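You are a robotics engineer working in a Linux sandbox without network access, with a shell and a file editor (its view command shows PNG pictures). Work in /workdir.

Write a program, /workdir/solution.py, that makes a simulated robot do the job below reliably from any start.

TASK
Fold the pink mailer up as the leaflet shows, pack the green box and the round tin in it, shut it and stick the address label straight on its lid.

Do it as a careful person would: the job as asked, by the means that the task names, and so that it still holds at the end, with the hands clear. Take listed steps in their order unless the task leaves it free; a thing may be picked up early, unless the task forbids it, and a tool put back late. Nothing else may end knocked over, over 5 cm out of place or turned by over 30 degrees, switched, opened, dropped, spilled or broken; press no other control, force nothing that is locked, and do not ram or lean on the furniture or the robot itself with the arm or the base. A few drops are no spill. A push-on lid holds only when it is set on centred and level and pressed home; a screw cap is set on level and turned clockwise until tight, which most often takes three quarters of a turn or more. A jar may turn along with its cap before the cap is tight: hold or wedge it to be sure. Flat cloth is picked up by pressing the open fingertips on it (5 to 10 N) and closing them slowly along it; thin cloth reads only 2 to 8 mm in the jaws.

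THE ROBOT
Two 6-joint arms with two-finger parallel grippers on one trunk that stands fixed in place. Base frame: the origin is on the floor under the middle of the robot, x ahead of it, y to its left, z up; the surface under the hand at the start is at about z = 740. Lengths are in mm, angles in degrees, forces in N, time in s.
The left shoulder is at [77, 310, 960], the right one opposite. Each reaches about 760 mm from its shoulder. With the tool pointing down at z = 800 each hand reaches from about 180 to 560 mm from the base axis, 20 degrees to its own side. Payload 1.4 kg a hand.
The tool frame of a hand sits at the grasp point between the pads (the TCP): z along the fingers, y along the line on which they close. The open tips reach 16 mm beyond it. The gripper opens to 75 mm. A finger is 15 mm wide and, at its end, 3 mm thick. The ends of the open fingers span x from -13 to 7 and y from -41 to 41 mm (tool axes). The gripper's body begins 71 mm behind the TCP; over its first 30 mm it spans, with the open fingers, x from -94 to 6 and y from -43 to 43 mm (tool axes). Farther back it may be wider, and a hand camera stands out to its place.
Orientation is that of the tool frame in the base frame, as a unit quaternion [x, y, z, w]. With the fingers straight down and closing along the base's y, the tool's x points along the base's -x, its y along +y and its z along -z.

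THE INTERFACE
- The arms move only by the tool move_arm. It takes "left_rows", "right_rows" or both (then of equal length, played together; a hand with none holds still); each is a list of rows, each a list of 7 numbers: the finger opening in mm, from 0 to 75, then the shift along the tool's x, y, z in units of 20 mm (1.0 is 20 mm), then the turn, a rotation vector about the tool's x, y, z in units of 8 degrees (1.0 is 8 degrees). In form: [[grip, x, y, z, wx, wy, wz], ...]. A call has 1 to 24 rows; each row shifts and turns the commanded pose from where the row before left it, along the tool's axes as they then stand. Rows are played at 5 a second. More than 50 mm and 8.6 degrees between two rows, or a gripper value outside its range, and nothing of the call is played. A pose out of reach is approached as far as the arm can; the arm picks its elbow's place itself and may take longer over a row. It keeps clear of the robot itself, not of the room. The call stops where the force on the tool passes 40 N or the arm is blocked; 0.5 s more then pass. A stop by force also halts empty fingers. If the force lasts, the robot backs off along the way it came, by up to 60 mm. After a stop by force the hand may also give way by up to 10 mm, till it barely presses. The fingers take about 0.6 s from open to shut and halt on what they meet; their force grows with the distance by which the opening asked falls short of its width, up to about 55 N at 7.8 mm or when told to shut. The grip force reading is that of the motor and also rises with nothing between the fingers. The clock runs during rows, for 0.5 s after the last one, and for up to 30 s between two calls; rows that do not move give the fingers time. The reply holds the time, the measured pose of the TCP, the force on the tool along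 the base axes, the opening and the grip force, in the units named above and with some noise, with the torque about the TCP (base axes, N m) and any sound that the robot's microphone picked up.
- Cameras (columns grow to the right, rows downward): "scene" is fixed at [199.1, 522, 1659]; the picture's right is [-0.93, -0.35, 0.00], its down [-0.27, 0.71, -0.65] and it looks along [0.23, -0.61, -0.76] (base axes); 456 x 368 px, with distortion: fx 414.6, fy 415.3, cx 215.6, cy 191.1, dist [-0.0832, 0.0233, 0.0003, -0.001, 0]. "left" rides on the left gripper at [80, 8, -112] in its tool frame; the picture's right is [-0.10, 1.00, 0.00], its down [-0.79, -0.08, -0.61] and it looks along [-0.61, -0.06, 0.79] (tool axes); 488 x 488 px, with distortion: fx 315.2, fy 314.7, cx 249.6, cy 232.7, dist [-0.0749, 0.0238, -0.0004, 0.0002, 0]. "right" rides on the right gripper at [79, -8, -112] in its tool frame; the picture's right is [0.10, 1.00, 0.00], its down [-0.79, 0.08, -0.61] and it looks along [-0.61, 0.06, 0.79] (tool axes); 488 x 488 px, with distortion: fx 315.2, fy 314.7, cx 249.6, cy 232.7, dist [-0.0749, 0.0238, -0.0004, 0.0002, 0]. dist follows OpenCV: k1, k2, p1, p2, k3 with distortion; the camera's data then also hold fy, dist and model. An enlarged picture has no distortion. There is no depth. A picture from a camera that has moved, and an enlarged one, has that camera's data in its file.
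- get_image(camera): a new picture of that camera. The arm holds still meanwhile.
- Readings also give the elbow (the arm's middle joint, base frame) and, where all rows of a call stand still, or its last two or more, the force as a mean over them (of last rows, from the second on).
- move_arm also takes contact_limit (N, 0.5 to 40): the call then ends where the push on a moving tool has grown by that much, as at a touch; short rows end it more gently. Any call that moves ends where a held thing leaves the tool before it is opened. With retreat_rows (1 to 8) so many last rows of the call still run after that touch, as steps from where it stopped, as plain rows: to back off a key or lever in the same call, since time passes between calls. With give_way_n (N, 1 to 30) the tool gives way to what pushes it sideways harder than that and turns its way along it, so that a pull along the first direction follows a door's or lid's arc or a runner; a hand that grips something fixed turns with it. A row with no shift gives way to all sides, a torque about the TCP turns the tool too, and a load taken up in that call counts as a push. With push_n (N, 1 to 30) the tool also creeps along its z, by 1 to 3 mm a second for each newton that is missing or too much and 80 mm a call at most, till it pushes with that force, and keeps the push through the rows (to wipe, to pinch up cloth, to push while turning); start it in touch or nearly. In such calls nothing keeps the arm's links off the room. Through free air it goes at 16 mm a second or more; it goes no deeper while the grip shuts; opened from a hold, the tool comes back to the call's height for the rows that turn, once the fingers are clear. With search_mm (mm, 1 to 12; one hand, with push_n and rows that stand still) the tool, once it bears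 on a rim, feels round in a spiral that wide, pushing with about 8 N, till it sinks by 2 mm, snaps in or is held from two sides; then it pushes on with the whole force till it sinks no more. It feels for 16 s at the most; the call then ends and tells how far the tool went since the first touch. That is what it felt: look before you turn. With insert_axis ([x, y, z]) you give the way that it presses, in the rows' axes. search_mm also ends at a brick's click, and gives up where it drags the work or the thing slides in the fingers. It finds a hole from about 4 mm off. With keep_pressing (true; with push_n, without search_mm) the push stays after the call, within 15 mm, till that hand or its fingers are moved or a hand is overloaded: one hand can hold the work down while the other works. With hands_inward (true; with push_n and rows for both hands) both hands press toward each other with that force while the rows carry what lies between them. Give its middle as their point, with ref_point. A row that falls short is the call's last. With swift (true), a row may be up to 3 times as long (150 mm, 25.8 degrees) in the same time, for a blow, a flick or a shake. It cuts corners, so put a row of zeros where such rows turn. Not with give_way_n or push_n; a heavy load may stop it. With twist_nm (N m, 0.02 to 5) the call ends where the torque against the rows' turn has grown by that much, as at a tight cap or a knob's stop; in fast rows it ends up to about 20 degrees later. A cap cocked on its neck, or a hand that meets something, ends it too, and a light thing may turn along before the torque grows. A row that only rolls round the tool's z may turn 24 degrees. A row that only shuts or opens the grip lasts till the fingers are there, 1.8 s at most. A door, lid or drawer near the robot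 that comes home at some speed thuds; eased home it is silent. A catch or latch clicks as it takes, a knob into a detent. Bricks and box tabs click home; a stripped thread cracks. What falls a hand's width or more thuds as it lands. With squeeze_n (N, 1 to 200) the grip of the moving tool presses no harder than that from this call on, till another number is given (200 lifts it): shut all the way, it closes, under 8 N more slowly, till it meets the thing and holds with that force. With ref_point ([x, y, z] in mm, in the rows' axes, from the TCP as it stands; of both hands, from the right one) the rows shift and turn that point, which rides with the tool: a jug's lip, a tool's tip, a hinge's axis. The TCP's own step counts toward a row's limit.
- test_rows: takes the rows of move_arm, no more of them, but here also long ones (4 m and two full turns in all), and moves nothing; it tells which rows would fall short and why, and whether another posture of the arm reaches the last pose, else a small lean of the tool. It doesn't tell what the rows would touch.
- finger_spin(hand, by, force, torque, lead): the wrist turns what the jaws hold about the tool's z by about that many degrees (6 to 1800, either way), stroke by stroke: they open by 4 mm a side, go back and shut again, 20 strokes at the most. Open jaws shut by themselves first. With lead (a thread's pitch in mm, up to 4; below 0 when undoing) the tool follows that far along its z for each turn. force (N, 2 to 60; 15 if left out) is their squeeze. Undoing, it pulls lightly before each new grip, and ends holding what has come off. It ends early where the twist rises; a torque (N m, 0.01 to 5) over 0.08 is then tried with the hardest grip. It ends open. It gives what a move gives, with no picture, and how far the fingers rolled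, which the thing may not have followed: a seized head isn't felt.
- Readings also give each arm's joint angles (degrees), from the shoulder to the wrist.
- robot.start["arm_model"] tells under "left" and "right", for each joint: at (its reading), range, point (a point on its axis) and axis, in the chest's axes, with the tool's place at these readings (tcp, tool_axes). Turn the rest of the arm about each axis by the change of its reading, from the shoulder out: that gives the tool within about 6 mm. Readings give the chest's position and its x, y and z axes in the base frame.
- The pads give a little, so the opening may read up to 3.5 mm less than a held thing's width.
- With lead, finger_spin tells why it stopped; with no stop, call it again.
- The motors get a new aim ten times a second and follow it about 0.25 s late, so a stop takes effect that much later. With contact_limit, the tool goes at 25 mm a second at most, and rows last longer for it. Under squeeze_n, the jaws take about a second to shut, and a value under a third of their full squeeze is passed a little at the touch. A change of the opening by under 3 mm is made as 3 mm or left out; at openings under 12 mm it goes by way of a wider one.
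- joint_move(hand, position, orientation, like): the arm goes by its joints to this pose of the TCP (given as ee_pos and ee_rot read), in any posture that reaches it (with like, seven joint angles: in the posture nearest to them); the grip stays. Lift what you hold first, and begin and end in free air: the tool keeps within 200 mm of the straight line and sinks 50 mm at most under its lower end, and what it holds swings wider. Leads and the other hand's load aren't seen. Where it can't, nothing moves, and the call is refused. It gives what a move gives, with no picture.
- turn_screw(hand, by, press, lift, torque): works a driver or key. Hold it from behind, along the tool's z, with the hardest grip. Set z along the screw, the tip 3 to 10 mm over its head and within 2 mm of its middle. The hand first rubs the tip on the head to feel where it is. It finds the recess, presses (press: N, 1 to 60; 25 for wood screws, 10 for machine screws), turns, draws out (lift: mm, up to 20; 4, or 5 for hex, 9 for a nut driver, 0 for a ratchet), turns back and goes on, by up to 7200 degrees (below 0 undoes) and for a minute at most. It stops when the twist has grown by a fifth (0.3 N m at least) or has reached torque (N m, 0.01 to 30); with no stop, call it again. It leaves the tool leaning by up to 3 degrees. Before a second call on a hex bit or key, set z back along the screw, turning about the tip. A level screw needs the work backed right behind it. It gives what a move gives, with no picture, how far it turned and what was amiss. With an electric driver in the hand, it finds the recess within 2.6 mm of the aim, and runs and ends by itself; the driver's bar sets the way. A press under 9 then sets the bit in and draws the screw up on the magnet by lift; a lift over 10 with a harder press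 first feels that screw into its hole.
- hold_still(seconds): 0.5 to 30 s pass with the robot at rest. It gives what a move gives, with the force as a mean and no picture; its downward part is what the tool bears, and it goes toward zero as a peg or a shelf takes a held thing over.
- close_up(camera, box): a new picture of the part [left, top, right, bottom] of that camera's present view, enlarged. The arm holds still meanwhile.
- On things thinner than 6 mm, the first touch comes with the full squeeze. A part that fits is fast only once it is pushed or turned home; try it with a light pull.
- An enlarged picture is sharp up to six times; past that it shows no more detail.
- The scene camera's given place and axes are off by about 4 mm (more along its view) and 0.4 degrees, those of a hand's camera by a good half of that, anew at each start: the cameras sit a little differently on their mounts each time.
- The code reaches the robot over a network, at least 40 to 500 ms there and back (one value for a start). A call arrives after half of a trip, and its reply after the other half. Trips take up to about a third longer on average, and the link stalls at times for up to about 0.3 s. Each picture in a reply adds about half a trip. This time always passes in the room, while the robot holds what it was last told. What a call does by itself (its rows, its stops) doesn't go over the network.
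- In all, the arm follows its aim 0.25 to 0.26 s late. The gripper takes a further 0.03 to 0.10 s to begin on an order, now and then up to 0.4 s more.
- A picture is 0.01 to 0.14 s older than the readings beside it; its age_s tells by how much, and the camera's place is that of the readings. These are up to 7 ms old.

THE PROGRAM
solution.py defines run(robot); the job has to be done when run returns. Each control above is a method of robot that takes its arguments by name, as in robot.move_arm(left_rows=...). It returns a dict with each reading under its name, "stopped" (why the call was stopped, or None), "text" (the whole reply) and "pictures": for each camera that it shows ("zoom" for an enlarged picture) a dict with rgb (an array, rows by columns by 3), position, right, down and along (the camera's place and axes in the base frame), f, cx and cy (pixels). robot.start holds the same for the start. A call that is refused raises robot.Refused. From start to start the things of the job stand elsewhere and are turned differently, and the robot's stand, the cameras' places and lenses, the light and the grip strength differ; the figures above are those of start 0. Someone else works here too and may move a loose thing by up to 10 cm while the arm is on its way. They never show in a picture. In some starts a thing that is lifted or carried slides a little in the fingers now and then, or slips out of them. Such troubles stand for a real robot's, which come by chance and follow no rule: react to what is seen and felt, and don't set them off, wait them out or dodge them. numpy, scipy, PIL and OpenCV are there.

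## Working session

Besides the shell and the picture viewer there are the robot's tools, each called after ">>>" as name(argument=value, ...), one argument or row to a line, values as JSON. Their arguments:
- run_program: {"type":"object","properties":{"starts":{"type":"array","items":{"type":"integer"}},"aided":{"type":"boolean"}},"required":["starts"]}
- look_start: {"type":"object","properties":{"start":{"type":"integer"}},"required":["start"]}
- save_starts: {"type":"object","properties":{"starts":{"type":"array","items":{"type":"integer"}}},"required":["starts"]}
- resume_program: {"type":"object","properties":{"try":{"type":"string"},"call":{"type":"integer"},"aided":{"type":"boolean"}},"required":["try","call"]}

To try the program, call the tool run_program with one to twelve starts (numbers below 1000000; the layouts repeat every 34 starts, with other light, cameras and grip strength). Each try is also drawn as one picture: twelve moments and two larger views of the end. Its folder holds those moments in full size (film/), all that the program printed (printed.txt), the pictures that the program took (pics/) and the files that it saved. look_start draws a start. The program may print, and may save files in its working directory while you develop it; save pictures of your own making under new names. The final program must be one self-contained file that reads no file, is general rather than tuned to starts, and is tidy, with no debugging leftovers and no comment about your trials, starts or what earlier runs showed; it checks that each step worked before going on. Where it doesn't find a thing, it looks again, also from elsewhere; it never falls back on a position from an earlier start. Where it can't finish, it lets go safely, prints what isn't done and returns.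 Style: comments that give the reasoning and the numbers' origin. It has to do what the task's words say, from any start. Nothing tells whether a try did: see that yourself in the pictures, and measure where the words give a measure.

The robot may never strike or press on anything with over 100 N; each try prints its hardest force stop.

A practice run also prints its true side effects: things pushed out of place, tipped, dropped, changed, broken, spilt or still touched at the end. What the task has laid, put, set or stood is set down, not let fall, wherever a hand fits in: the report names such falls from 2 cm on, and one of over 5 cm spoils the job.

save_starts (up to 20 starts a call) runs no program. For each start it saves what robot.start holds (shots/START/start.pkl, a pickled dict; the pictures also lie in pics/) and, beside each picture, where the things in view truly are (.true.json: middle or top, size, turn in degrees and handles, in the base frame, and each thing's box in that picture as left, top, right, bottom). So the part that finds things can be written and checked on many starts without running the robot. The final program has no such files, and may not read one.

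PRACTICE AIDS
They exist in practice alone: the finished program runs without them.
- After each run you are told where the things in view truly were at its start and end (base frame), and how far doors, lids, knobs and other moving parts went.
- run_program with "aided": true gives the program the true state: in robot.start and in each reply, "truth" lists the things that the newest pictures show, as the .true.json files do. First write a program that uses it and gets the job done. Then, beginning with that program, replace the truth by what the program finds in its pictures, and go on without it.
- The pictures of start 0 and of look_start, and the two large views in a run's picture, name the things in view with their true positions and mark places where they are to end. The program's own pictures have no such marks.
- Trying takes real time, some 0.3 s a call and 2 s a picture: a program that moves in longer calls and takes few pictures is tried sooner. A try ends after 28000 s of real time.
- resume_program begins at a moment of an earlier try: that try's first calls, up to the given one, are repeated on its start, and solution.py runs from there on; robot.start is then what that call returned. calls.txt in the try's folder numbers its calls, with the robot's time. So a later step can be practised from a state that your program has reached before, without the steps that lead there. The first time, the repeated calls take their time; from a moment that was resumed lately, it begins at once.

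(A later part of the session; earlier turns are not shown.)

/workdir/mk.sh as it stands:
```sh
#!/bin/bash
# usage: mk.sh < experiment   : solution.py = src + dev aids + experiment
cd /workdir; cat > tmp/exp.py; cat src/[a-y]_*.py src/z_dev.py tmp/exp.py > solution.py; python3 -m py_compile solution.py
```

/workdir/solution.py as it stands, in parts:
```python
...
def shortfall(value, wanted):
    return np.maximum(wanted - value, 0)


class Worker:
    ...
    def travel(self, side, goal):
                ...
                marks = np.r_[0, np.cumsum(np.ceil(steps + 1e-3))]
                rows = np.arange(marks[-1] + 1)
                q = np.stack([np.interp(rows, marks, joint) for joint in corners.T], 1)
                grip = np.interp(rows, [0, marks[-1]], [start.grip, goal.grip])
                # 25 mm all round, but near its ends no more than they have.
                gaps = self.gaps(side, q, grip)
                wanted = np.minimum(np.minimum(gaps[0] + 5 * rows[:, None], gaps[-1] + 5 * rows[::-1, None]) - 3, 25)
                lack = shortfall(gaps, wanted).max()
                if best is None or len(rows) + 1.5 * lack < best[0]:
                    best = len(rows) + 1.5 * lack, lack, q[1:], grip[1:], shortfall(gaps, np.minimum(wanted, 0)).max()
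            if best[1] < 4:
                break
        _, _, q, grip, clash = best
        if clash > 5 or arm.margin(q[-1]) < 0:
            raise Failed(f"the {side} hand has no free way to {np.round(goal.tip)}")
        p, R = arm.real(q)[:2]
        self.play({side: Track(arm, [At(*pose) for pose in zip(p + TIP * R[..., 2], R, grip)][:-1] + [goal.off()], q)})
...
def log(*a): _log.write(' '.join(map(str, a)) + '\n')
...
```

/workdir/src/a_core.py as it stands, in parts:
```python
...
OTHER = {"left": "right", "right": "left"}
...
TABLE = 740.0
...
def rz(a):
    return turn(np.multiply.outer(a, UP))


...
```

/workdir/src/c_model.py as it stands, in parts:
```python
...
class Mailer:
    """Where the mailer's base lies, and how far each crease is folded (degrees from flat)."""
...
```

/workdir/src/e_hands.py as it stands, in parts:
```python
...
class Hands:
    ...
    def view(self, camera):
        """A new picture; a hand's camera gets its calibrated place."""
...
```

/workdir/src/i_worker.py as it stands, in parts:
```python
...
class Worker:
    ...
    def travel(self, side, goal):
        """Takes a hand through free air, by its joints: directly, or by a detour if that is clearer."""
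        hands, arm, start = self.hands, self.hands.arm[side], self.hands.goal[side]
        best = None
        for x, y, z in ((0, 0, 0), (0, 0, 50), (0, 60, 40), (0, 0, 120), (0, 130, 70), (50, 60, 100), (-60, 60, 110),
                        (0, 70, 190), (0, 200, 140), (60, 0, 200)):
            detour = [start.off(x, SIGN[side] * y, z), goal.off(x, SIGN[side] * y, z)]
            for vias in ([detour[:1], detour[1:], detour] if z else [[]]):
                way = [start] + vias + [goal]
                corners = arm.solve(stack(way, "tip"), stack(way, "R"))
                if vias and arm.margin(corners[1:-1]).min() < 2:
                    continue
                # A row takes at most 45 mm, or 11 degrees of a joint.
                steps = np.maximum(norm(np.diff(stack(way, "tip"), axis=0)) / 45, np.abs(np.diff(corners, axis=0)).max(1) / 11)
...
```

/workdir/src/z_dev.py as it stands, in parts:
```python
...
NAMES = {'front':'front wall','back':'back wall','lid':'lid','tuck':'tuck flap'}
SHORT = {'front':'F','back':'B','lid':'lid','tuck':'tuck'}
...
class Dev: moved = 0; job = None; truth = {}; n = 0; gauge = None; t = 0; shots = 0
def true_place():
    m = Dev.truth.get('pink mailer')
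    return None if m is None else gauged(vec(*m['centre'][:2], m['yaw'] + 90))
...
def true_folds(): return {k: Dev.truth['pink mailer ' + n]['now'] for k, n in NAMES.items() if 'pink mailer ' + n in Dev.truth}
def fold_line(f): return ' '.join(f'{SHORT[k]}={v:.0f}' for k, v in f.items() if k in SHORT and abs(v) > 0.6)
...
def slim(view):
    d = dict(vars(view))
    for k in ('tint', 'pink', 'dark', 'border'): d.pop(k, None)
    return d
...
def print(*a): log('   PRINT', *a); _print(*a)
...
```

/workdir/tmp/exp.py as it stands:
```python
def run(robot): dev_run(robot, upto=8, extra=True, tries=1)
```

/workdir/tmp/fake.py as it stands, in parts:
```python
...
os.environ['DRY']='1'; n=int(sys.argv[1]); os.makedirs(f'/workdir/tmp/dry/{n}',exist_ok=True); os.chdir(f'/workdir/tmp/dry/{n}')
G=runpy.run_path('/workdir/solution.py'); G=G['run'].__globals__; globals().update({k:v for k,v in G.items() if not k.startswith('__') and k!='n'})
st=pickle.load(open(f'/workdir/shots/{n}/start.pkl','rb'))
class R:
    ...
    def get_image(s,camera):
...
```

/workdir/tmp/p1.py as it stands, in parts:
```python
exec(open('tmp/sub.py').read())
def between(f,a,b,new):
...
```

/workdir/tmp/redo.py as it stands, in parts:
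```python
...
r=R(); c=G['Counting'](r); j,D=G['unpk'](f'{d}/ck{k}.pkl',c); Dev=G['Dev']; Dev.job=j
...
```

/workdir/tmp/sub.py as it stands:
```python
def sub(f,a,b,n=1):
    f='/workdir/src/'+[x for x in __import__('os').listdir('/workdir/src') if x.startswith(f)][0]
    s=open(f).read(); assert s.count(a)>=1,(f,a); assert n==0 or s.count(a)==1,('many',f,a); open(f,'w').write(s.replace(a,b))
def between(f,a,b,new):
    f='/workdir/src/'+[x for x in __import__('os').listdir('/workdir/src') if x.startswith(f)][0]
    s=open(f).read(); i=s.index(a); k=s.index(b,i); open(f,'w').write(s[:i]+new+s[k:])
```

```bash
cd /workdir; cat src/z_dev* src/j_planner* src/e_hands*; cat tmp/dryall.sh tmp/redo.py
```

```text
# ---------------------------------------------------------------- development aids
import pickle, os, sys, time, glob, traceback, json
np.set_printoptions(precision=1, suppress=True, linewidth=220)
_log = open('log.txt', 'w', buffering=1)
def log(*a): _log.write(' '.join(map(str, a)) + '\n')
NAMES = {'front':'front wall','back':'back wall','lid':'lid','tuck':'tuck flap'}
SHORT = {'front':'F','back':'B','lid':'lid','tuck':'tuck'}
for _s in SIDES:
    for _a,_b,_k in (('front ear','front ear','fe'),('back ear','back ear','be'),('outer','outer wall','o'),('top','wall top','t'),('inner','inner wall','i'),('wing','lid wing','w')):
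        NAMES[f'{_s} {_a}'] = f'{_s} {_b}'; SHORT[f'{_s} {_a}'] = _s[0].upper()+_k
class Dev: moved = 0; job = None; truth = {}; n = 0; gauge = None; t = 0; shots = 0
def true_place():
    m = Dev.truth.get('pink mailer')
    return None if m is None else gauged(vec(*m['centre'][:2], m['yaw'] + 90))
def gauged(p):
    if Dev.gauge is None: return p
    a, b = Dev.gauge; d = rz(b[2] - a[2])[:2, :2] @ (p[:2] - a[:2]) + b[:2]
    return vec(*d, p[2] + b[2] - a[2])
def true_folds(): return {k: Dev.truth['pink mailer ' + n]['now'] for k, n in NAMES.items() if 'pink mailer ' + n in Dev.truth}
def fold_line(f): return ' '.join(f'{SHORT[k]}={v:.0f}' for k, v in f.items() if k in SHORT and abs(v) > 0.6)
def truth_line():
    m = Dev.truth.get('pink mailer')
    return (f"{true_place()} tilt {m['tilt']} " if m else '') + fold_line(true_folds())
class Counting:
    def __init__(s, robot): s._r = robot; s.start = robot.start; s.Refused = robot.Refused
    def __getattr__(s, k):
        f = getattr(s._r, k)
        def g(**kw):
            try: r = f(**kw)
            except s.Refused as e: log('    ! refused', k, str(e)[:200]); raise
            Dev.n += 1; Dev.t = r.get('t', Dev.t)
            if 't' in r: Dev.moved = Dev.n
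            if r.get('truth') is not None and r.get('pictures'): Dev.truth.update({t['name']: t for t in r['truth']}); Dev.fresh = {t['name'] for t in r['truth']}
            if k in ('move_arm', 'joint_move', 'hold_still'):
                for line in r['text'].split('\n'):
                    if not line.startswith(('t:', 'stops so far', 'left_', 'right_', 'left joints', 'right joints', 'chest')): log('    !', line[:230])
            return r
        return g
_play = Hands.play
def _logged_play(self, tracks, **options):
    out = _play(self, tracks, **options); m = Dev.job.mailer if Dev.job else None
    o, M = (m.origin, m.R) if m else (np.zeros(3), np.eye(3))
    where = [f.name for f in traceback.extract_stack()[:-1] if f.name not in ('play', 'move', '<module>', 'run', 'main', 'do', '<lambda>', 'go', 'reach', 'insist', 'face', 'dev_run')][-2:]
    for s, tr in tracks.items():
        p, Rr = self.pose(s); a = tr.way[-1]
        log(f"#{Dev.n} {self.reply['t']} {'/'.join(where)} {s[0].upper()}{len(tr.way)} at {M.T@(p-o)} d {M.T@(p-a.tip)} r {M.T@turn_of(Rr@a.R.T)} F {M.T@self.reply[s+'_contact_force']}{' w %.1f' % self.width(s) if a.grip < 74 else ''}", out[1] or '')
        LAGS.append((s, tr.aims[-1], self.joints(s), tr.aims[-1] - tr.aims[max(-2, -len(tr.aims))], norm(a.push), self.trim[s], self.slack[s], where[-1], Dev.n))
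    return out
LAGS = []
Hands.play = _logged_play
def scene_shot(j, tag='', half=190, centre=None):
    sc = Dev.scene; d = np.array([sc['right'], sc['down'], sc['along']]) @ ((j.mailer.at(20, 0, 50) if centre is None else centre) - sc['position'])
    x, y, w = sc['cx'] + sc['f']*d[0]/d[2], sc['cy'] + sc['f']*d[1]/d[2], sc['f']*half/d[2]
    r = j.hands.robot.close_up(camera='scene', box=[max(0,x-w), max(0,y-w*.8), min(455,x+w), min(367,y+w*.8)])
    cv2.imwrite(f'v{Dev.n:03d}{tag}.jpg', r['pictures']['zoom']['rgb'][..., ::-1]); log(f'#{Dev.n}   >> {tag}', truth_line())
def slim(view):
    d = dict(vars(view))
    for k in ('tint', 'pink', 'dark', 'border'): d.pop(k, None)
    return d
def begin(robot, cls):
    Dev.scene = {k: v for k, v in robot.start['pictures']['scene'].items() if k != 'rgb'}
    Dev.truth = {t['name']: t for t in robot.start.get('truth') or []}
    Dev.job = cls(Counting(robot)); return Dev.job

DRY = bool(os.environ.get('DRY'))
class Pk(pickle.Pickler):
    def persistent_id(s, o):
        if isinstance(o, type) and o.__module__ == Job.__module__: return o.__name__
        if isinstance(o, Counting): return 'robot'
def unpk(path, robot):
    class U(pickle.Unpickler):
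        def persistent_load(s, k): return robot if k == 'robot' else globals()[k]
    return U(open(path, 'rb')).load()
def thing_truth(name):
    t = Dev.truth.get({'tin': 'round tin', 'label': 'address label'}.get(name, name))
    return None if t is None else vec(*gauged(vec(*t['centre'][:2], t['yaw'] + 90 * (name == 'label'))), t['centre'][2])
class DevJob(Job):
    cheat = True; extra = False
    def measure(self, views):
        if DRY:
            M_[0] = self.mailer; return
        prior = self.mailer; t0 = time.process_time()
        if not self.cheat or hasattr(Job, 'measure'): Job.measure(self, views)
        got = self.mailer; side = views[0].side
        rec = dict(n=Dev.n, step=Dev.step, views=[slim(v) for v in views], prior=(prior.place, prior.folds), holds=dict(self.holds))
        if Dev.aided:
            missing = [k for k, n in NAMES.items() if 'pink mailer ' + n not in Dev.fresh]
            if missing: self.hands.robot.get_image(camera='scene')
            if self.extra: rec['more'] = [slim(self.hands.view(OTHER[side]))]
            tp, tf = true_place(), true_folds(); tp[2] = prior.yaw + wrap(tp[2] - prior.yaw, 180)
            rec['truth'] = tp, tf, Dev.truth['pink mailer']['tilt'], Dev.truth['pink mailer']['centre'][2]
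            bad = {SHORT[k]: round(got.folds[k] - v) for k, v in tf.items() if abs(got.folds[k] - v) > 4}
            log(f'#{Dev.n} LOOK {side[0]} true', truth_line(), '| moved', tp - prior.place, '| err', got.place - tp, bad, f'{time.process_time()-t0:.1f}s')
            if self.cheat: self.mailer = Mailer((*tp[:2], TABLE), rz(tp[2]), tf)
        else: log(f'#{Dev.n} LOOK {side[0]}', got.place, fold_line(got.folds), '| moved', got.place - prior.place, f'sup {got.support:.2f}', f'{time.process_time()-t0:.1f}s')
        rec['got'] = got.place, got.folds
        for v in rec['views'] + rec.get('more', []): v['rgb'] = cv2.imencode('.png', v['rgb'])[1]
        pickle.dump(rec, open(f'look{Dev.n:04d}.pkl', 'wb'))
    def peek(self, tag=''):
        if DRY or not Dev.aided: return
        if tag: return scene_shot(self, tag)
        im = self.hands.robot.get_image(camera='scene')['pictures']['scene']['rgb']; log(f'#{Dev.n}   >>', truth_line())
        sc = Dev.scene; d = np.array([sc['right'], sc['down'], sc['along']]) @ (self.mailer.at(20, 0, 70) - sc['position'])
        x, y = int(np.clip(sc['cx'] + sc['f']*d[0]/d[2], 95, 360)), int(np.clip(sc['cy'] + sc['f']*d[1]/d[2], 85, 282))
        cv2.imwrite(f'v{Dev.n:03d}.jpg', cv2.resize(np.asarray(im)[y-85:y+85, x-95:x+95, ::-1], None, fx=2.5, fy=2.5, interpolation=cv2.INTER_CUBIC))
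    def find(self, name):
        if DRY:
            b = self.bench.blocks[name]; self.face('right' if name == 'label' else 'left', b.centre, 170, 12, distance=330); return b
        b = super().find(name); log(f'#{Dev.n} FIND', name, b.centre, round(b.yaw, 1), round(b.misfit, 2), 'true', thing_truth(name)); return b
    def best_place(self, needs, skip=()):
        t0 = time.process_time(); p, c = super().best_place(needs, skip); log('   PLAN', self.mailer.place, '->', p, f'cost {c:.0f}', skip, f'{time.process_time()-t0:.1f}s'); return p, c
    def best_slide(self, name, room):
        at, shift = super().best_slide(name, room); log('   SLIDE', name, at.tip, shift, at.R[:, 2] * 10); return at, shift
    def best_grip(self, name):
        out = super().best_grip(name); log('   GRIP', name, out[0].R[:, 2] * 10, out[1:]); return out
    def travel(self, side, goal):
        try: super().travel(side, goal)
        except Failed as e:
            q = self.hands.arm[side].solve(goal.tip, goal.R)
            log('   ! travel:', e, 'margin %.0f' % self.hands.arm[side].margin(q), 'gaps', self.gaps(side, q[None], [goal.grip])[0], 'from', self.gaps(side, self.hands.joints(side)[None], [self.hands.width(side)])[0]); raise
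    def look_round(self):
        if not DRY:
            super().look_round()
            t = Dev.truth.get('pink mailer')
            if t: Dev.gauge = vec(*t['centre'][:2], t['yaw'] + 90), self.mailer.place
            log('SURVEY', self.mailer.place, 'gauge', Dev.gauge, 'edge', self.bench.edge, {k: (b.centre, round(b.yaw)) for k, b in self.bench.blocks.items()}); return
        T = Dev.truth; self.mailer = M_[0]; self.packed, self.labelled = set(), False
        for a in self.hands.arm.values(): a.errors = a.errors * 0
        for s in SIDES: self.hands.anchor(s)
        x0 = max(self.mailer.points('rim')[:, 0].max() + 10, 550); C = Bench.CELLS
        self.bench = Bench(np.where((C[:, 0] > x0) & (C[:, 1] > -350) & (C[:, 1] < 40), 20 + 2.2 * (C[:, 0] - x0), 0), min(190, self.mailer.points('rim')[:, 0].min()))
        for k in THINGS:
            t = thing_truth(k); self.bench.note(k, Block((*t[:2], TABLE + THINGS[k][1]), t[2], THINGS[k][0]))
def dev_run(robot, upto=None, cheat=True, extra=False, tries=2):
    resume = robot.start['t'] > 1; Job.TRIES = tries
    if resume:
        key = lambda r: vec(r['t'], *r['left_joint angles'], *r['right_joint angles'])
        cks = [(norm(np.load(f) - key(robot.start)), -os.path.getmtime(f), f[:-4]) for f in glob.glob('/workdir/runs/*/ck*.npy')]
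        d, _, path = min(cks); log('RESUME', path, round(d, 1))
        c = Counting(robot); j, d = unpk(path + '.pkl', c); Dev.job = j
        for k, v in d.items(): setattr(Dev, k, v)
        Dev.n = Dev.moved = d.get('moved', Dev.n - 1)
    else:
        j = begin(robot, DevJob); Dev.k = 0; Dev.step = 'survey'
    Dev.aided = robot.start.get('truth') is not None; j.cheat = cheat and Dev.aided; j.extra = extra
    try:
        if not resume: j.look_round()
        for k, step in enumerate(j.steps()):
            if k < Dev.k: continue
            Dev.k, Dev.step = k, step[0]
            if not DRY: Pk(open(f'ck{k}.pkl', 'wb')).dump((j, {a: getattr(Dev, a) for a in ('k', 'n', 'gauge', 'truth', 'scene', 't', 'step', 'moved')}))
            if not DRY: r = j.hands.reply; np.save(f'ck{k}.npy', vec(r['t'], *r['left_joint angles'], *r['right_joint angles']))
            if k == upto: break
            log(f'#{Dev.n} {Dev.t} ===== ck{k} @{Dev.moved}', step[0]); j.insist(*step)
        log(f'#{Dev.n} {Dev.t} ===== END @{Dev.moved} cpu {time.process_time():.0f}')
    except Failed as e: log('===== FAILED', e); print('FAILED', e)
    except Exception: log(traceback.format_exc()); print(traceback.format_exc()[-300:])
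    pickle.dump(LAGS, open('lags.pkl', 'wb'))
_print = print
def print(*a): log('   PRINT', *a); _print(*a)
M_ = [None]
def resumed(robot):
    key = lambda r: vec(r['t'], *r['left_joint angles'], *r['right_joint angles'])
    d, _, path = min((norm(np.load(f) - key(robot.start)), -os.path.getmtime(f), f[:-4]) for f in glob.glob('/workdir/runs/*/ck*.npy'))
    log('RESUME', path, round(d, 1)); j, d = unpk(path + '.pkl', Counting(robot)); Dev.job = j
    for k, v in d.items(): setattr(Dev, k, v)
    Dev.n = Dev.moved = d.get('moved', Dev.n - 1); Dev.aided = robot.start.get('truth') is not None; j.cheat = Dev.aided
    return j
def tip_shot(j, side, finger=0, half=60, tag=''):
    g = j.hands.width(side) / 2 * finger; x, y = 249.6 + 315 * (g + 8 * (1 if side == 'right' else -1)) / 150, 232.7 - 315 * 0.1
    if not hasattr(Dev, 'mount'): Dev.mount = {}
    if side not in Dev.mount: Dev.mount[side] = j.hands.view(side)
    v = Dev.mount[side]; v.eye, v.R = j.hands.arm[side].camera(j.hands.joints(side), v.mount); p, R = j.hands.pose(side)
    x, y = v.project(p + g * R[:, 1])
    r = j.hands.robot.close_up(camera=side, box=[max(0, x - half), max(0, y - half), min(487, x + half), min(487, y + half)])
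    cv2.imwrite(f'v{Dev.n:03d}{tag}.jpg', r['pictures']['zoom']['rgb'][..., ::-1]); log(f'#{Dev.n}   >> {tag}', truth_line())


# ---------------------------------------------------------------------------- choosing places

LOOSE = ("green box", "tin")


def level(places):
    """Origins on the table and yaws of places (x, y, yaw)."""
    return np.concatenate([places[..., :2], np.full(places.shape[:-1] + (1,), TABLE)], -1), places[..., 2]


def balls(points, radius):
    return np.concatenate([points, np.full(points.shape[:-1] + (1,), radius)], -1)


class Planner(Worker):
    """Finds where the work can be done. Costs are squares of what is missing of a margin: 100 means
    that a joint is at its stop, or that the arm touches something."""

    def strain(self, side, at, skip=()):
        """The cost of a way point, or of a stack of them."""
        arm = self.hands.arm[side]
        q = arm.solve(at.tip, at.R, rounds=1)
        aim = q + arm.lead(q, at.push, at.twist)
        return (shortfall(np.minimum(arm.margin(q), arm.margin(aim)), 10) ** 2
                + shortfall(body_gap(arm_at(arm.chain(aim), at.grip)), 20) ** 2 / 4
                + shortfall(self.bench.gap(arm_at(arm.real(q), at.grip), skip), 20) ** 2 / 4)

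    def cost_here(self, needs, skip=()):
        return sum(self.strain(side, at.into(side, self.mailer.origin, self.mailer.yaw), skip) for side, at in needs)

    def outline(self, places):
        """Points of the mailer's rim if it stood at these places."""
        origins, yaws = level(places)
        rim = (self.mailer.points("rim")[::4] - self.mailer.origin) @ self.mailer.R
        return balls(rim @ inverse(rz(yaws)) + origins[..., None, :], 0)

    def place_costs(self, places, needs, skip):
        """`needs` lists (hand, way point) for the work to come."""
        here, (origins, yaws) = self.mailer.place, level(places)
        cost = sum(self.strain(side, at.into(side, origins, yaws), skip) for side, at in needs)
        # On its way the mailer comes no nearer to anything than it is now, or than 12 mm.
        wanted = min(self.bench.gap(self.outline(here), skip), 12)
        for share, gap in ((0.3, wanted), (0.65, wanted), (1, 12)):
            cost += shortfall(self.bench.gap(self.outline(here + share * (places - here)), skip), gap) ** 2 / 2
        # The base must have the table under it.
        cost += shortfall(places[:, 0] - 54 * cosd(yaws) - 88 * np.abs(sind(yaws)), self.bench.edge + 5) ** 2 / 4
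        # The flat blank can only be dragged, which hardly turns it.
        cost += (10 if self.mailer.folds["back"] < 30 else 0.1) * np.abs(yaws - here[2])
        return cost + 0.04 * norm(places[:, :2] - here[:2]) + (yaws / 12) ** 2

    def best_place(self, needs, skip=()):
        """The place for the mailer and its cost; it stays where it is unless a move gains something."""
        here = self.mailer.place
        staying = self.place_costs(here[None], needs, skip)[0]
        if staying < 8:
            return here, staying
        places = grid(np.arange(260, 420, 30), np.arange(-150, 151, 37.5), np.r_[-24:25:12, here[2]])
        for reach, swing in ((20, 8), (8, 3)):
            places = around(places[self.place_costs(places, needs, skip).argmin()], reach, reach, swing, swing)
        costs = self.place_costs(places, needs, skip)
        return (here, staying) if staying < costs.min() + 8 else (places[costs.argmin()], costs.min())

    def room(self, place, needs):
        """Spheres that fill what the mailer and the hands take up for this work."""
        here = self.mailer.place
        hands = [at.into(side, *level(place)) for side, at in needs]
        return np.vstack([self.outline(here + share * (place - here)) for share in (0.3, 0.65, 1)]
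                         + [hand_at(at.tip - TIP * at.R[:, 2], at.R, at.grip) for at in hands])

    def best_slide(self, name, room):
        """How the left hand best slides a loose thing to where it is in easy reach and out of `room`:
        its fingertips' pose on top of the thing, and the shift."""
        block, shoulder = self.bench.blocks[name], self.hands.arm["left"].points[0]
        top = block.at(0, 0, block.size[2] / 2 - 2)
        shifts = np.c_[grid(np.arange(240, 560, 25), np.arange(100, 520, 25)), np.full(13 * 17, top[2])] - top
        body = balls(block.centre + np.outer([-0.5, 0, 0.5], rz(block.yaw)[:, 0]) * (block.size[0] - block.size[1]), 24)
        cost = 0.03 * norm(shifts) + shortfall(440, norm((top + shifts - shoulder)[:, :2])) ** 2 / 25
        cost += shortfall(top[0] + shifts[:, 0], self.bench.edge + 70) ** 2 / 4
        for share in np.linspace(0.2, 1, 5):
            moved = body + balls(share * shifts, 0)[:, None]
            for gap, now in ((self.bench.gap(moved, [name]), self.bench.gap(body, [name])), (self.mailer.gap(moved), self.mailer.gap(body))):
                cost += shortfall(gap, 25 if share == 1 else min(now, 10)) ** 2 / 2
        cost += shortfall(sphere_gap(moved, room), 45) ** 2 / 8
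        best = None
        for az, pitch in grid([110, 145, 180, 215], [5, 22, 40]):
            at = At(top, held(az, pitch), 22, (0, 0, -5))
            total = cost + self.strain("left", at, [name]) + self.strain("left", at.but(tip=top + shifts, R=np.tile(at.R, (len(shifts), 1, 1))), [name])
            if best is None or total.min() < best[0]:
                best = total.min(), at, shifts[total.argmin()]
        return best[1:]

    def best_grip(self, name):
        """The left hand's best pose for gripping a loose thing, its pitch, and its cost."""
        block = self.bench.blocks[name]
        bearings, pitches = ((block.yaw + vec(0, 180), [0, 10, 20, 30]) if name == "green box" else (np.arange(60, 271, 15), [20]))
        ways = grid(bearings, pitches)
        at = At(np.tile([*block.centre[:2], TABLE + 4], (len(ways), 1)), held(*ways.T), 66)
        cost = self.strain("left", at, [name]) + self.strain("left", at.but(tip=at.tip + 70 * UP), [name]) + 0.2 * ways[:, 1]
        cost += shortfall(self.mailer.gap(hand_at(at.tip - TIP * at.R[..., 2], at.R, at.grip)), 10) ** 2
        k = cost.argmin()
        return At(at.tip[k], at.R[k], at.grip), ways[k, 1], cost[k]


# ---------------------------------------------------------------------------- moving

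class At:
    """A point of a hand's way: the middle between the fingertips, the tool's axes, the opening, and
    the force (N) and torque (N mm) that the fingertips are to exert there."""

    def __init__(self, tip, R, grip, push=(0, 0, 0), twist=(0, 0, 0)):
        self.tip, self.R, self.grip = np.array(tip, float), R, grip
        self.push, self.twist = np.array(push, float), np.array(twist, float)

    def but(self, **changes):
        return At(**vars(self) | changes)

    def off(self, *shift, out=0.0, grip=None):
        """Without force, shifted, and drawn back along the fingers by `out`."""
        return At(self.tip + (shift or 0) - out * self.R[:, 2], self.R, self.grip if grip is None else grip)

    def into(self, side, origin, yaw):
        """A point of a left hand's way in a thing's own axes, as this hand's in the base frame."""
        mirror = np.diag([1, SIGN[side], 1])
        M = rz(yaw) @ mirror
        return At(origin + M @ self.tip, M @ self.R @ mirror, self.grip, M @ self.push, SIGN[side] * M @ self.twist)

    def towards(self, goal, share):
        a, b = vars(self), vars(goal)
        return At(R=self.R @ turn(share * turn_of(self.R.T @ goal.R)), **{k: a[k] + share * (b[k] - a[k]) for k in a if k != "R"})


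def stack(way, name):
    return np.array([getattr(at, name) for at in way], float)


class Track:
    """One row for each way point, with the joint angles to command there."""

    def __init__(self, arm, way, rests=None):
        if rests is None:
            rests = arm.nearest(arm.solve(stack(way, "tip"), stack(way, "R")), stack(way, "tip"))
        self.way, self.aims = way, arm.allowed(rests + arm.lead(rests, stack(way, "push"), stack(way, "twist")))


class Hands:
    """Moves both hands and takes their pictures, in true (calibrated) coordinates."""

    FRICTION = vec(0.12, 0.38, 0.35, 0.25, 0.2, 0.17)  # degrees by which each joint trails when it moves

    def __init__(self, robot):
        self.robot, self.reply, self.heard = robot, robot.start, ""
        self.arm = {side: Arm(robot.start, side) for side in SIDES}
        self.goal = {side: At(*self.pose(side), self.width(side)) for side in SIDES}
        # The last command is the wished joint angles, plus friction's lag on the side `slack` (-1 to 1)
        # to which each joint last moved, plus a trim for what the joints are found to be off besides.
        self.aim, self.wish, self.slack, self.trim = ({side: np.zeros(6) for side in SIDES} for _ in range(4))
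        self.adrift = set()
        for side in SIDES:
            self.anchor(side)

    def joints(self, side):
        return np.array(self.reply[side + "_joint angles"])[Arm.USED]

    def pose(self, side, q=None):
        p, R = self.arm[side].real(self.joints(side) if q is None else q)[:2]
        return p + TIP * R[:, 2], R

    def width(self, side):
        return float(self.reply[side + "_width"])

    def spheres(self, side):
        return arm_at(self.arm[side].real(self.joints(side)), self.width(side))

    def halted(self, side):
        """After a stop the command is the pose that was measured then, a few millimetres from this one."""
        self.aim[side] = self.wish[side] = self.joints(side)
        self.goal[side] = At(*self.pose(side), self.goal[side].grip)
        self.adrift.add(side)

    def anchor(self, side):
        """Rows are steps from the last command. In free air, a joint move makes that known exactly."""
        self.halted(side)
        p, R = self.arm[side].chain(self.aim[side])[:2]
        with suppress(self.robot.Refused):
            self.reply = self.robot.joint_move(hand=side, position=p.tolist(), like=np.insert(self.aim[side], 2, 0).tolist(),
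                                               orientation=Rotation.from_matrix(R).as_quat().tolist())
            self.adrift.remove(side)

    def commands(self, side, wishes):
        slacks = []
        for step in np.diff(np.vstack([self.wish[side], wishes]), axis=0):
            self.slack[side] = (self.slack[side] + step / 0.15).clip(-1, 1)
            slacks.append(self.slack[side])
        return self.arm[side].allowed(wishes + self.trim[side] + self.FRICTION * slacks)

    def retrim(self, side):
        """For a hand that has come to rest in free air: the next move makes up for what it is off."""
        miss = self.wish[side] - self.joints(side)
        self.trim[side] = (self.trim[side] + 0.5 * miss * (np.abs(self.slack[side]) == 1)).clip(-1.5, 1.5)
        self.wish[side] = self.joints(side)

    def track(self, side, way, speed):
        """Straight lines through the way points. A newton moves the command by up to 7 mm, so a
        change of force is spread over several rows too."""
        rows, here = [], self.goal[side]
        for goal in way:
            n = int(np.ceil(max(norm(goal.tip - here.tip) / (0.2 * speed), norm(turn_of(here.R.T @ goal.R)) / 7,
                                norm(goal.push - here.push) / 2.5, 1) - 1e-3))
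            rows += [here.towards(goal, (k + 1) / n) for k in range(n)]
            here = goal
        return Track(self.arm[side], rows)

    def play(self, tracks, **options):
        """Plays tracks for one hand or both together. Gives the number of rows that are left when
        the robot stops early, and why it did."""
        length = max(len(track.way) for track in tracks.values())
        for first in range(0, length, 24):
            rows, numbers, aims = {}, {}, {}
            for side, track in tracks.items():
                k = numbers[side] = np.arange(first, min(first + 24, length)).clip(0, len(track.way) - 1)
                aims[side] = self.commands(side, track.aims[k])
                p, R = self.arm[side].chain(np.vstack([self.aim[side], aims[side]]))[:2]
                back = inverse(R[:-1])
                rows[side + "_rows"] = np.c_[stack(track.way, "grip")[k].clip(0, 75), apply(back, np.diff(p, axis=0)) / 20,
                                             turn_of(back @ R[1:]) / 8]
            steps = np.vstack(list(rows.values()))
            if norm(steps[:, 1:4]).max() > 2.45 or norm(steps[:, 4:]).max() > 1.06:
                options = options | {"swift": True}
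            try:
                self.reply = self.robot.move_arm(**{name: r.tolist() for name, r in rows.items()}, **options)
            except self.robot.Refused as why:
                return length - first, str(why)
            self.heard += "".join(re.findall(r"heard:.*", self.reply["text"]))
            for side, k in numbers.items():
                self.aim[side], self.wish[side], self.goal[side] = aims[side][-1], tracks[side].aims[k[-1]], tracks[side].way[k[-1]]
            stop = re.search(r"(?:stopped in|out of reach).*?row (\d+).*", self.reply["text"])
            if stop or self.reply["stopped"]:
                why = stop[0] if stop else self.reply["stopped"]
                for side in SIDES:
                    self.halted(side)
                return length - first - (int(stop[1]) - 1 if stop else 0), why
        return 0, None

    def wait(self, seconds):
        self.reply = self.robot.hold_still(seconds=seconds)

    def view(self, camera):
        """A new picture; a hand's camera gets its calibrated place."""
        view = View(self.robot.get_image(camera=camera)["pictures"][camera], np.vstack([self.spheres(side) for side in SIDES]))
        if camera in SIDES:
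            view.side, view.joints = camera, self.joints(camera)
            p, R = self.arm[camera].chain(view.joints)[:2]
            view.mount = R.T @ (view.eye - p), R.T @ view.R
            view.eye, view.R = self.arm[camera].camera(view.joints, view.mount)
        return view
#!/bin/bash
cd /workdir; printf '%s\n' "$@" | xargs -P2 -I{} sh -c 'python3 tmp/fake.py {} > tmp/dry/out{}.txt 2>&1'
for n in "$@"; do echo "== $n: $(grep -ac SLIDE tmp/dry/$n/log.txt) slides; costs $(grep -a 'PLAN.*()' tmp/dry/$n/log.txt | sed 's/.*cost \([0-9]*\).*/\1/' | awk '$1>15' | tr '\n' ' ') $(tail -1 tmp/dry/$n/log.txt | cut -c1-100)"; grep -a 'PRINT\|! travel' tmp/dry/$n/log.txt | sort | uniq -c | head -4 | cut -c1-150; done
"""usage: redo.py run ck [upto] : dry run on from a real checkpoint"""
import sys,glob
src=open('/workdir/tmp/fake.py').read().split("T={t['name']")[0]
d=glob.glob(f'/workdir/runs/{sys.argv[1]}')[0]; k=sys.argv[2]; UPTO=int(sys.argv[3]) if len(sys.argv)>3 else 99; sys.argv[1]=str(int(d.split('start')[1])%34)
exec(src)
import copy
r=R(); c=G['Counting'](r); j,D=G['unpk'](f'{d}/ck{k}.pkl',c); Dev=G['Dev']; Dev.job=j
for a,v in D.items(): setattr(Dev,a,v)
Dev.aided=True; r.arm=copy.deepcopy(j.hands.arm)
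for a in r.arm.values(): a.errors=a.errors*0
r.r.update({a:v for a,v in j.hands.reply.items() if a.startswith(('left','right'))}); G['Job'].TRIES=1
try:
    for i,step in enumerate(j.steps()):
        if int(k)<=i<UPTO: Dev.step=step[0]; G['log']('=====',step[0]); j.insist(*step)
except Failed as e: print('FAILED',e)
```

```bash
cd /workdir; cat > tmp/e.py <<'EOF'
exec(open('tmp/sub.py').read())
sub('i',"""                        (0, 70, 190), (0, 200, 140), (60, 0, 200)):""","""                        (0, 70, 190), (0, 200, 140), (60, 0, 200), (-100, 0, 80), (-120, 60, 150), (-150, 160, 120)):""")
sub('z',"""            if r.get('truth') is not None and r.get('pictures'): Dev.truth.update({t['name']: t for t in r['truth']}); Dev.fresh = {t['name'] for t in r['truth']}""",
"""            if 't' in r and k not in ('get_image', 'close_up'): Dev.fresh = set()
            if r.get('truth') is not None and r.get('pictures'): Dev.truth.update({t['name']: t for t in r['truth']}); Dev.fresh = Dev.fresh | {t['name'] for t in r['truth']}""")
sub('z',"class Dev: moved = 0;","class Dev: fresh = set(); moved = 0;")
sub('z',"for k, n in NAMES.items() if 'pink mailer ' + n in Dev.truth}","for k, n in NAMES.items() if 'pink mailer ' + n in Dev.fresh}")
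sub('z',"""            missing = [k for k, n in NAMES.items() if 'pink mailer ' + n not in Dev.fresh]
            if missing: self.hands.robot.get_image(camera='scene')
            if self.extra: rec['more'] = [slim(self.hands.view(OTHER[side]))]""",
"""            if self.extra: rec['more'] = [slim(self.hands.view(OTHER[side])), slim(self.hands.view('scene'))]
            elif len(true_folds()) < len(NAMES): self.hands.robot.get_image(camera='scene')""")
sub('z',"Mailer((*tp[:2], TABLE), rz(tp[2]), tf)","Mailer((*tp[:2], TABLE), rz(tp[2]), prior.folds | tf)")
sub('z',"def truth_line():\n    m = Dev.truth.get('pink mailer')\n    return (f\"{true_place()} tilt {m['tilt']} \" if m else '') + fold_line(true_folds())",
"def truth_line():\n    m = Dev.truth.get('pink mailer')\n    return (f\"{true_place()} tilt {m['tilt']} \" if m else '') + fold_line(true_folds()) + ' ?' + ','.join(SHORT[k] for k in NAMES if k not in true_folds())")
EOF
python3 tmp/e.py; echo "def run(robot): dev_run(robot, extra=True, tries=2)" | ./mk.sh; time python3 tmp/redo.py '096*145' 0 2; tail -30 tmp/dry/9/log.txt | cut -c1-170
```

```text
raising the back wall: the right hand has no free way to [506. -19. 828.]
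FAILED raising the back wall
===== raising the back wall
   PLAN [274.8  58.3  10.9] -> [270.    8.   10.9] cost 3 () 0.5s
   PLAN [274.8  58.3  10.9] -> [312.   83.   10.9] cost 3 () 0.5s
#58 2.0 travel/travel L6 at [-2.4 62.2 74.2] d [-4.4 -0.8 -3.8] r [-0.1  0.8 -0.7] F [ 0.8 -1.  -0.2] w 50.0 
#59 3.4 lay_out/hold_base L3 at [ 0.  50.3 17.1] d [-2.   0.3 -1.7] r [0.2 0.2 0.1] F [ 0.8 -1.  -0.2] w 50.0 
#60 5.4 lay_out/hold_base L6 at [-11.1  66.2  -7.3] d [-13.1  16.2 -12.1] r [ 2.9  2.6 -0.2] F [ 0.8 -1.  -0.2] w 50.0 
#61 6.4 raise_back/lay_out L1 at [ 3.1 63.1 -4.7] d [ 1.1 13.1 -9.5] r [ 2.7 -0.5  0.2] F [ 0.8 -1.  -0.2] w 50.0 
#62 8.0 lay_out/haul L4 at [43.  77.8 -5.7] d [ -0.2  10.5 -10.4] r [2.3 0.1 0.1] F [ 0.8 -1.  -0.2] w 50.0 
#63 9.0 lay_out/haul L1 at [42.6 67.9 -6.3] d [ -0.8  11.2 -11. ] r [2.7 0.  0.3] F [ 0.8 -1.  -0.2] w 50.0 
#64 12.0 lay_out/let_go L11 at [ 10.9  60.5 101.9] d [ 2.5 -2.3  4.9] r [-0.8 -0.4 -0.1] F [ 0.8 -1.  -0.2] w 50.0 
#65 13.6 travel/travel L4 at [-36.9 131.6 237.9] d [1.2 1.8 1.7] r [-0.1 -0.4  0.4] F [ 0.8 -1.  -0.2] 
#67 15.4 travel/travel L3 at [ -2.4 140.2 234.1] d [ 0.1 -0.2 -2.1] r [ 0.1  0.6 -0.3] F [ 0.8 -1.  -0.2] 
   ! travel: the right hand has no free way to [506. -19. 828.] margin 34 gaps [ 60.9 144.  287.5  31.8  64.3] from [168.   66.2 399.6   2.3 270.1]
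   PRINT raising the back wall: the right hand has no free way to [506. -19. 828.]
#69 17.2 travel/travel L3 at [-38.6 130.5 234.9] d [-0.5  0.7 -1.3] r [-0.  -0.3  0.1] F [ 0.8 -1.  -0.2] 
   PRINT FAILED raising the back wall
real	0m2.187s
user	0m2.111s
sys	0m0.148s
```

```bash
cd /workdir; cat src/h_ways*; python3 - <<'EOF'
import pickle,glob
f=sorted(glob.glob('runs/096_start162/look*.pkl')); print(len(f))
EOF
grep -a -m3 'truth\|LOOK' runs/096_start162/log.txt | cut -c1-250
```

```text
# ---------------------------------------------------------------------------- the hands' ways
# All are given for the left hand in the mailer's axes; the right hand does the mirror image.
# A crease keeps only a little over half of the angle it was bent to, so each is bent well past
# where it is to stay, and held there some seconds.

def along(angle):
    """The direction this far up from the u axis."""
    return vec(cosd(angle), 0, sind(angle))


def aside(angle):
    """The direction this far up from the v axis."""
    return vec(0, cosd(angle), sind(angle))


def touch(point, R, grip, finger, push=(0, 0, 0)):
    """One fingertip at the point: finger 1 is the rear or outer one, -1 the other."""
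    arm = finger * grip / 2 * R[:, 1]
    return At(point - arm, R, grip, push, cross(arm, push))


BACK_CREASE, FRONT_CREASE, LID_CREASE = vec(54, 0, 1.4), vec(-54, 0, 1.4), vec(54, 0, 59.4)
WALL, LID = 58.0, 104.0  # height of the walls, length of the lid


def on_base(wall, press=0.0):
    """Holds the base down, clear of the other hand that raises this wall."""
    u, v, pitch, grip = {"back": (2, 50, 15, 50), "front": (22, 58, 42, 38)}[wall]
    return At((u, v, 6 - press / 8), held(90, pitch), grip, (0, 0, -press))


def pinch(press, tilt=0.0):
    """Lifts the lid of the flat blank by a good 10 degrees, which is as far as friction can be trusted.
    One fingertip presses the base, the other squeezes against the back ear's cut edge, and the hand
    leans over the first. The ear bends up too, so the hand is skewed by 11 degrees to bite with the
    finger's outer corner, which the rising edge cannot slip under.
    Gives the hand's place with open jaws, and the leaning way."""
    edge, across, hold = vec(107.5, 99, CARD / 2), rz(11)[:, 0], -press * UP  # the hand flexes 2 mm beyond it
    inner, upright = edge + UP * CARD / 2 - 70 * across, ry(1.5 + tilt) @ held(101, 3)
    way = []
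    for angle, grip in zip(np.linspace(3, 19, 6), (62, 59, 59, 56, 56, 56)):
        span = BACK_CREASE + ry(-angle) @ (edge - BACK_CREASE) - inner
        Q = ry(-1 - atand(span[2], span[0]))
        jaws = Q @ across * (span @ Q @ across) / 2
        way.append(At(inner + jaws - 2 * UP, Q @ upright, grip, hold, cross(-jaws, hold) + cross(span, 2 * along(90 + angle))))
    return At(inner + 37.5 * across - 5 * UP, upright, 75, hold, cross(-20 * across, hold)), way


def under_lid(back, force=1.0, v=62.0, under=1.4):
    """The lower finger under the lid from the side, with `force` times what it takes to hold the back
    wall at this angle. It reaches past the wing, whose crease is too weak to bear the load. As the lid
    rises the hand rolls, until its jaws stand astride the lid. The lid's own crease gives some 10 degrees."""
    lid = back + force * np.interp(back, [12, 45], [0, 10])
    slant, dip = (np.interp(lid, [12, 40, 65, 85], values) for values in ([-20, 10, 35, 45], [38, 28, 12, 0]))
    point = BACK_CREASE + WALL * along(back) + 64 * along(lid) + under * along(lid - 90) + [0, v, 0]
    return touch(point, ry(-lid) @ rz(-slant) @ held(180, 0, dip - 90), np.interp(lid, [35, 85], [60, 45]), 1,
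                 force * np.interp(back, [12, 80], [1, 2.2]) * along(lid + 90))


def on_lid(back, grip, lid=None, press=0.0, bend=0.0):
    """Astride the lid's middle, the back wall and the lid at these angles to the table. The hand presses
    down the wall and bends its foot (N mm); it does both at the lid's crease, which so stays straight."""
    lid, crease = back if lid is None else lid, BACK_CREASE + WALL * along(back) + [0, 20, 0]
    tip, push = crease + 62 * along(lid) + [0, 42, 0], bend / WALL * along(back + 90) - press * along(back)
    return At(tip, held(90, 45, lid - 90), grip, push, cross(crease - tip, push))


def before_front(angle, force, gap=0.0):
    """The front finger's pad under the front wall's edge, and from 90 degrees on its tip on the wall."""
    depth, lean, pitch, grip = (np.interp(angle, [30, 55, 90, 135], values) for values in
                                ([29, 18, 15, 15], [-40, -14, 2, 10], [20, 35, 35, 35], [75, 50, 36, 36]))
    face, way, finger = along(90 - angle), along(-lean), along(90 - lean)
    point = FRONT_CREASE + [0, 35, 0] + 57.5 * along(180 - angle) - 1.4 * face - gap * way
    point -= depth * (finger if angle < 90 + lean else along(180 - angle))
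    way = way + np.clip((face @ finger) / (face @ way), -0.8, 0.8) * finger  # friction carries the rest
    return touch(point, held(90, pitch, -lean), grip, -1, force * way / (way @ face))


def on_front(grip, press=0.0, angle=88):
    """Astride the upright front wall, near its top."""
    return At(FRONT_CREASE + [0, 45, 0] + 36 * along(180 - angle), held(90, 42, 90 - angle), grip, (0, 0, -press))


def behind_flap(flap, mailer, angle, force=0.0, gap=0.0):
    """The shut fingers behind an ear or the wing, 38 mm from its crease, to sweep it inward."""
    if flap == "wing":
        root, face, R = LID_CREASE + [0, 77, 55], along(180), held(90, 60)
    else:
        lean, back = np.interp(angle, [0, 70], [5, 0]), flap == "back ear"
        wall = mailer.folds["back"] if back else 180 - mailer.folds["front"]
        root = (BACK_CREASE + 10 * along(wall) if back else FRONT_CREASE + 14 * along(wall)) + [0, 85, 0]
        face, R = along(wall + (90 if back else -90)), held(90, 46 if back else 32, lean)
    out, way = face * sind(angle) + aside(0) * cosd(angle), face * cosd(angle) - aside(0) * sind(angle)
    return At(root + 38 * out - (gap + np.interp(angle, [0, 45], [3.9, 6.4])) * way, R, 0, force * way * [1, 1, 0])


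SIDE_CREASE = vec(0, 88.3, 1.4)


def outer_finger(v, z, lean, grip, push=(0, 0), u=-22, pitch=16, finger=1):
    """For the side wall the hand comes from the front and leans outward; push is inward and upward."""
    return touch(vec(u, v, z), held(180, pitch, -lean), grip, finger, (0, -push[0], push[1]))


def under_side(outer, reach, depth, lean, grip, force=0.0, **where):
    """The outer finger's pad under the side flap, `reach` from its crease, the tip `depth` further in."""
    point = SIDE_CREASE + reach * aside(outer) + 1.4 * aside(outer - 90) - depth * aside(max(outer, 90 - lean))
    return outer_finger(*point[1:], lean, grip, force * vec(sind(outer), cosd(outer)), **where)


def on_side(outer, top, grip, force=0.0, pitch=17):
    """Astride the side flap at the strip that becomes the wall's top."""
    tip = SIDE_CREASE + WALL * aside(outer) + 2.5 * aside(outer + top) - [24, 0, 0]
    return At(tip, held(180, pitch, outer + top - 90), grip, force * aside(outer - 90))


# The outer finger stands the outer wall up while the inner one bends the flap over into the box;
# then the jaws close on both walls, and the inner wall's tabs go home in the base's slots.
ROLL_UP = [outer_finger(178, 120, 35, 10, finger=-1), outer_finger(180, 92, 42, 20, finger=-1),
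           outer_finger(160, 66, 46, 40, finger=-1), outer_finger(153, 28, 46, 50),
           under_side(44, WALL, 15, 46, 50, 1), under_side(60, WALL, 12, 46, 50, 2),
           under_side(75, WALL, 11, 44, 50, 2.5, pitch=19), under_side(90, WALL, 10, 38, 48, 3, u=-16, pitch=21)]
ROLL_IN = [outer_finger(90, z, lean, grip, push, u=-16, pitch=21) for z, lean, grip, push in (
    (45, 20, 44, (2, -2)), (36, 8, 44, (1, -2)), (26, 0, 37, (0, -1.5)), (14, 0, 32, (0, 0)), (14, 0, 20, (0, 0)), (15, 0, 10, (0, 0)))]


def on_roll(z, grip, press=0.0):
    return At((-14, 85, z), held(180, 20), grip, (0, 0, -press))


def on_tuck(tuck, grip, press=0.0, share=0.0, pitch=15):
    """Astride the tuck flap of the upright lid. With share 1 the hand bends the tuck's crease with
    250 N mm, and leans on the lid so that the lid's own crease stays as it is."""
    lid = 90 + 6 * share
    ridge = LID_CREASE + [0, 26, 0] + LID * along(lid)
    tip, push = ridge + 35 * along(lid + tuck), -press * along(lid) - share * along(lid + 90)
    return At(tip, held(90, pitch, lid + tuck - 90), grip, push, cross(ridge - tip, push) - [0, 250 * share, 0])


def over_ridge(lid, tuck, lean, grip, on_tuck=0.0, on_lid=0.0, squeezed=0.0, reach=36):
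    """The jaws over the ridge between lid and tuck, the front fingertip on the tuck. It gives both
    creases these torques (N mm), until the jaws' squeeze takes the tuck's over (squeezed = 1)."""
    bearing = 90 + lid + tuck
    point = LID_CREASE + [0, 26, 0] + LID * along(90 + lid) + reach * along(bearing) + 1.4 * along(bearing - 90)
    across = on_tuck / reach
    lengthwise = (on_lid - across * (reach + LID * cosd(tuck))) / (LID * sind(max(tuck, 20)))
    at = touch(point, held(90, 15, lean), grip, -1, (1 - squeezed) * (across * along(bearing + 90) + lengthwise * along(bearing)))
    return at.but(push=at.push - UP * squeezed * on_lid / max(54 - at.tip[0], 40))


def atop_lid(lid, lean, grip, force):
    """The rear fingertip on the lid, 72 mm from its crease."""
    point = LID_CREASE + [0, 26, 0] + 72 * along(90 + lid) + 1.4 * along(lid)
    return touch(point, held(90, 15, lean), grip, 1, force * along(180 + lid))


# The tuck must point back at the lid by 115 degrees or so to pass inside the front wall.
SHUTTING = [[over_ridge(6, 50, 0, 60, 60, 110), over_ridge(12, 62, 0, 60, 150, 200), over_ridge(18, 76, 0, 60, 230, 230),
             over_ridge(25, 95, -2, 52, 250, 250)],
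            [over_ridge(28, 112, -2, 42, 220, 250, 0.5, 32)] + [over_ridge(34, 118, 2, 34, 220, 230, 1, 32)] * 2,
            [over_ridge(lid, tuck, lean, 34, 250, 200, 1, 32) for lid, tuck, lean in ((48, 118, 16), (60, 118, 28), (71, 116, 36))],
            [atop_lid(72, 25, 48, 3.5), atop_lid(74, 5, 60, 4), atop_lid(80, -4, 60, 4)], [atop_lid(90, -6, 60, 7)]]


def at_label(depth, z, grip, lean=60):
    """In the label's axes: the fingertips this far in from its near edge, the hand laid back."""
    return At((depth - 40, 0, z), held(90, 0, lean), grip)
14
#67 LOOK r true [370.5   7.9  32.4] tilt 0  | moved [11.2  8.1 -5. ] | err [-11.2  -8.1   5. ] {} 0.0s
#77 LOOK r true [359.5   1.   31.4] tilt 0  | moved [ 6.4 -0.2 -1. ] | err [-6.4  0.2  1. ] {} 0.0s
#81 LOOK r true [359.5   1.   31.4] tilt 0  | moved [0. 0. 0.] | err [0. 0. 0.] {} 0.0s
```

```bash
cd /workdir; cat > tmp/dbg.py <<'EOF'
s=open('solution.py').read()
s=s.replace("""                if best is None or len(rows)""","""                if abs(goal.tip[0]-506)<2: log(x,y,z,len(vias),len(rows),shortfall(gaps, wanted).max(0), shortfall(gaps, wanted).argmax(0), start.tip, corners[0], corners[-1])
                if best is None or len(rows)""")
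open('solution.py','w').write(s)
EOF
python3 tmp/dbg.py; python3 tmp/redo.py '096*145' 0 2; grep -a '^-\?[0-9]' tmp/dry/9/log.txt | cut -c1-200 | head -40;  grep -a SURVEY runs/096_start145/log.txt | cut -c1-600
```

```text
raising the back wall: the right hand has no free way to [506. -19. 828.]
FAILED raising the back wall
0 0 0 0 10 [ 0.   0.   0.  26.3  0. ] [0 0 0 1 0] [ 325.8 -330.   967.8] [-4.3  4.1 98.6 73.5 92.8 -6.5] [17.6 46.3 93.9 -0.1 48.5 36.3]
0 0 50 1 13 [ 0.   0.   0.  37.7  0. ] [0 0 0 3 0] [ 325.8 -330.   967.8] [-4.3  4.1 98.6 73.5 92.8 -6.5] [17.6 46.3 93.9 -0.1 48.5 36.3]
0 0 50 1 12 [ 0.   0.   0.  23.8  0. ] [0 0 0 1 0] [ 325.8 -330.   967.8] [-4.3  4.1 98.6 73.5 92.8 -6.5] [17.6 46.3 93.9 -0.1 48.5 36.3]
0 0 50 2 14 [ 0.   0.   0.  36.5  0. ] [0 0 0 3 0] [ 325.8 -330.   967.8] [-4.3  4.1 98.6 73.5 92.8 -6.5] [17.6 46.3 93.9 -0.1 48.5 36.3]
0 60 40 1 13 [ 0.   0.   0.  84.8  0. ] [0 0 0 5 0] [ 325.8 -330.   967.8] [-4.3  4.1 98.6 73.5 92.8 -6.5] [17.6 46.3 93.9 -0.1 48.5 36.3]
0 60 40 1 11 [ 0.  0.  0. 31.  0.] [0 0 0 2 0] [ 325.8 -330.   967.8] [-4.3  4.1 98.6 73.5 92.8 -6.5] [17.6 46.3 93.9 -0.1 48.5 36.3]
0 60 40 2 14 [ 0.   0.   0.  92.2  0. ] [0 0 0 5 0] [ 325.8 -330.   967.8] [-4.3  4.1 98.6 73.5 92.8 -6.5] [17.6 46.3 93.9 -0.1 48.5 36.3]
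0 0 120 1 12 [ 0.  0.  0. 23.  0.] [0 0 0 1 0] [ 325.8 -330.   967.8] [-4.3  4.1 98.6 73.5 92.8 -6.5] [17.6 46.3 93.9 -0.1 48.5 36.3]
0 130 70 1 11 [ 0.   0.   0.  50.6  0. ] [0 0 0 5 0] [ 325.8 -330.   967.8] [-4.3  4.1 98.6 73.5 92.8 -6.5] [17.6 46.3 93.9 -0.1 48.5 36.3]
50 60 100 1 13 [ 0.   0.   0.  32.9  0. ] [0 0 0 2 0] [ 325.8 -330.   967.8] [-4.3  4.1 98.6 73.5 92.8 -6.5] [17.6 46.3 93.9 -0.1 48.5 36.3]
-60 60 110 1 12 [ 0.  0.  0. 23.  0.] [0 0 0 2 0] [ 325.8 -330.   967.8] [-4.3  4.1 98.6 73.5 92.8 -6.5] [17.6 46.3 93.9 -0.1 48.5 36.3]
0 70 190 1 13 [ 0.   0.   0.  29.9  0. ] [0 0 0 2 0] [ 325.8 -330.   967.8] [-4.3  4.1 98.6 73.5 92.8 -6.5] [17.6 46.3 93.9 -0.1 48.5 36.3]
0 200 140 1 13 [  0.    0.    0.  107.7   0. ] [0 0 0 6 0] [ 325.8 -330.   967.8] [-4.3  4.1 98.6 73.5 92.8 -6.5] [17.6 46.3 93.9 -0.1 48.5 36.3]
60 0 200 1 16 [ 0.   0.   0.  32.3  0. ] [0 0 0 2 0] [ 325.8 -330.   967.8] [-4.3  4.1 98.6 73.5 92.8 -6.5] [17.6 46.3 93.9 -0.1 48.5 36.3]
-100 0 80 1 12 [ 0.   0.   0.  13.3  0. ] [0 0 0 1 0] [ 325.8 -330.   967.8] [-4.3  4.1 98.6 73.5 92.8 -6.5] [17.6 46.3 93.9 -0.1 48.5 36.3]
-120 60 150 1 12 [0.  0.  0.  8.5 0. ] [0 0 0 1 0] [ 325.8 -330.   967.8] [-4.3  4.1 98.6 73.5 92.8 -6.5] [17.6 46.3 93.9 -0.1 48.5 36.3]
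-150 160 120 1 13 [ 0.   0.   0.  47.9  0. ] [0 0 0 7 0] [ 325.8 -330.   967.8] [-4.3  4.1 98.6 73.5 92.8 -6.5] [17.6 46.3 93.9 -0.1 48.5 36.3]
SURVEY [274.8  58.3  10.9] gauge (array([269.,  58.,  11.]), array([274.8,  58.3,  10.9])) edge 147.8077504513181 {'green box': (array([522.9, 303.3, 749. ]), -48), 'tin': (array([422.4, 272.1, 748.5]), 68), 'label': (array([ 435. , -187.1,  815.3]), -17), 'feeder': (array([ 476.2, -199.5,  777.3]), -17)}
```

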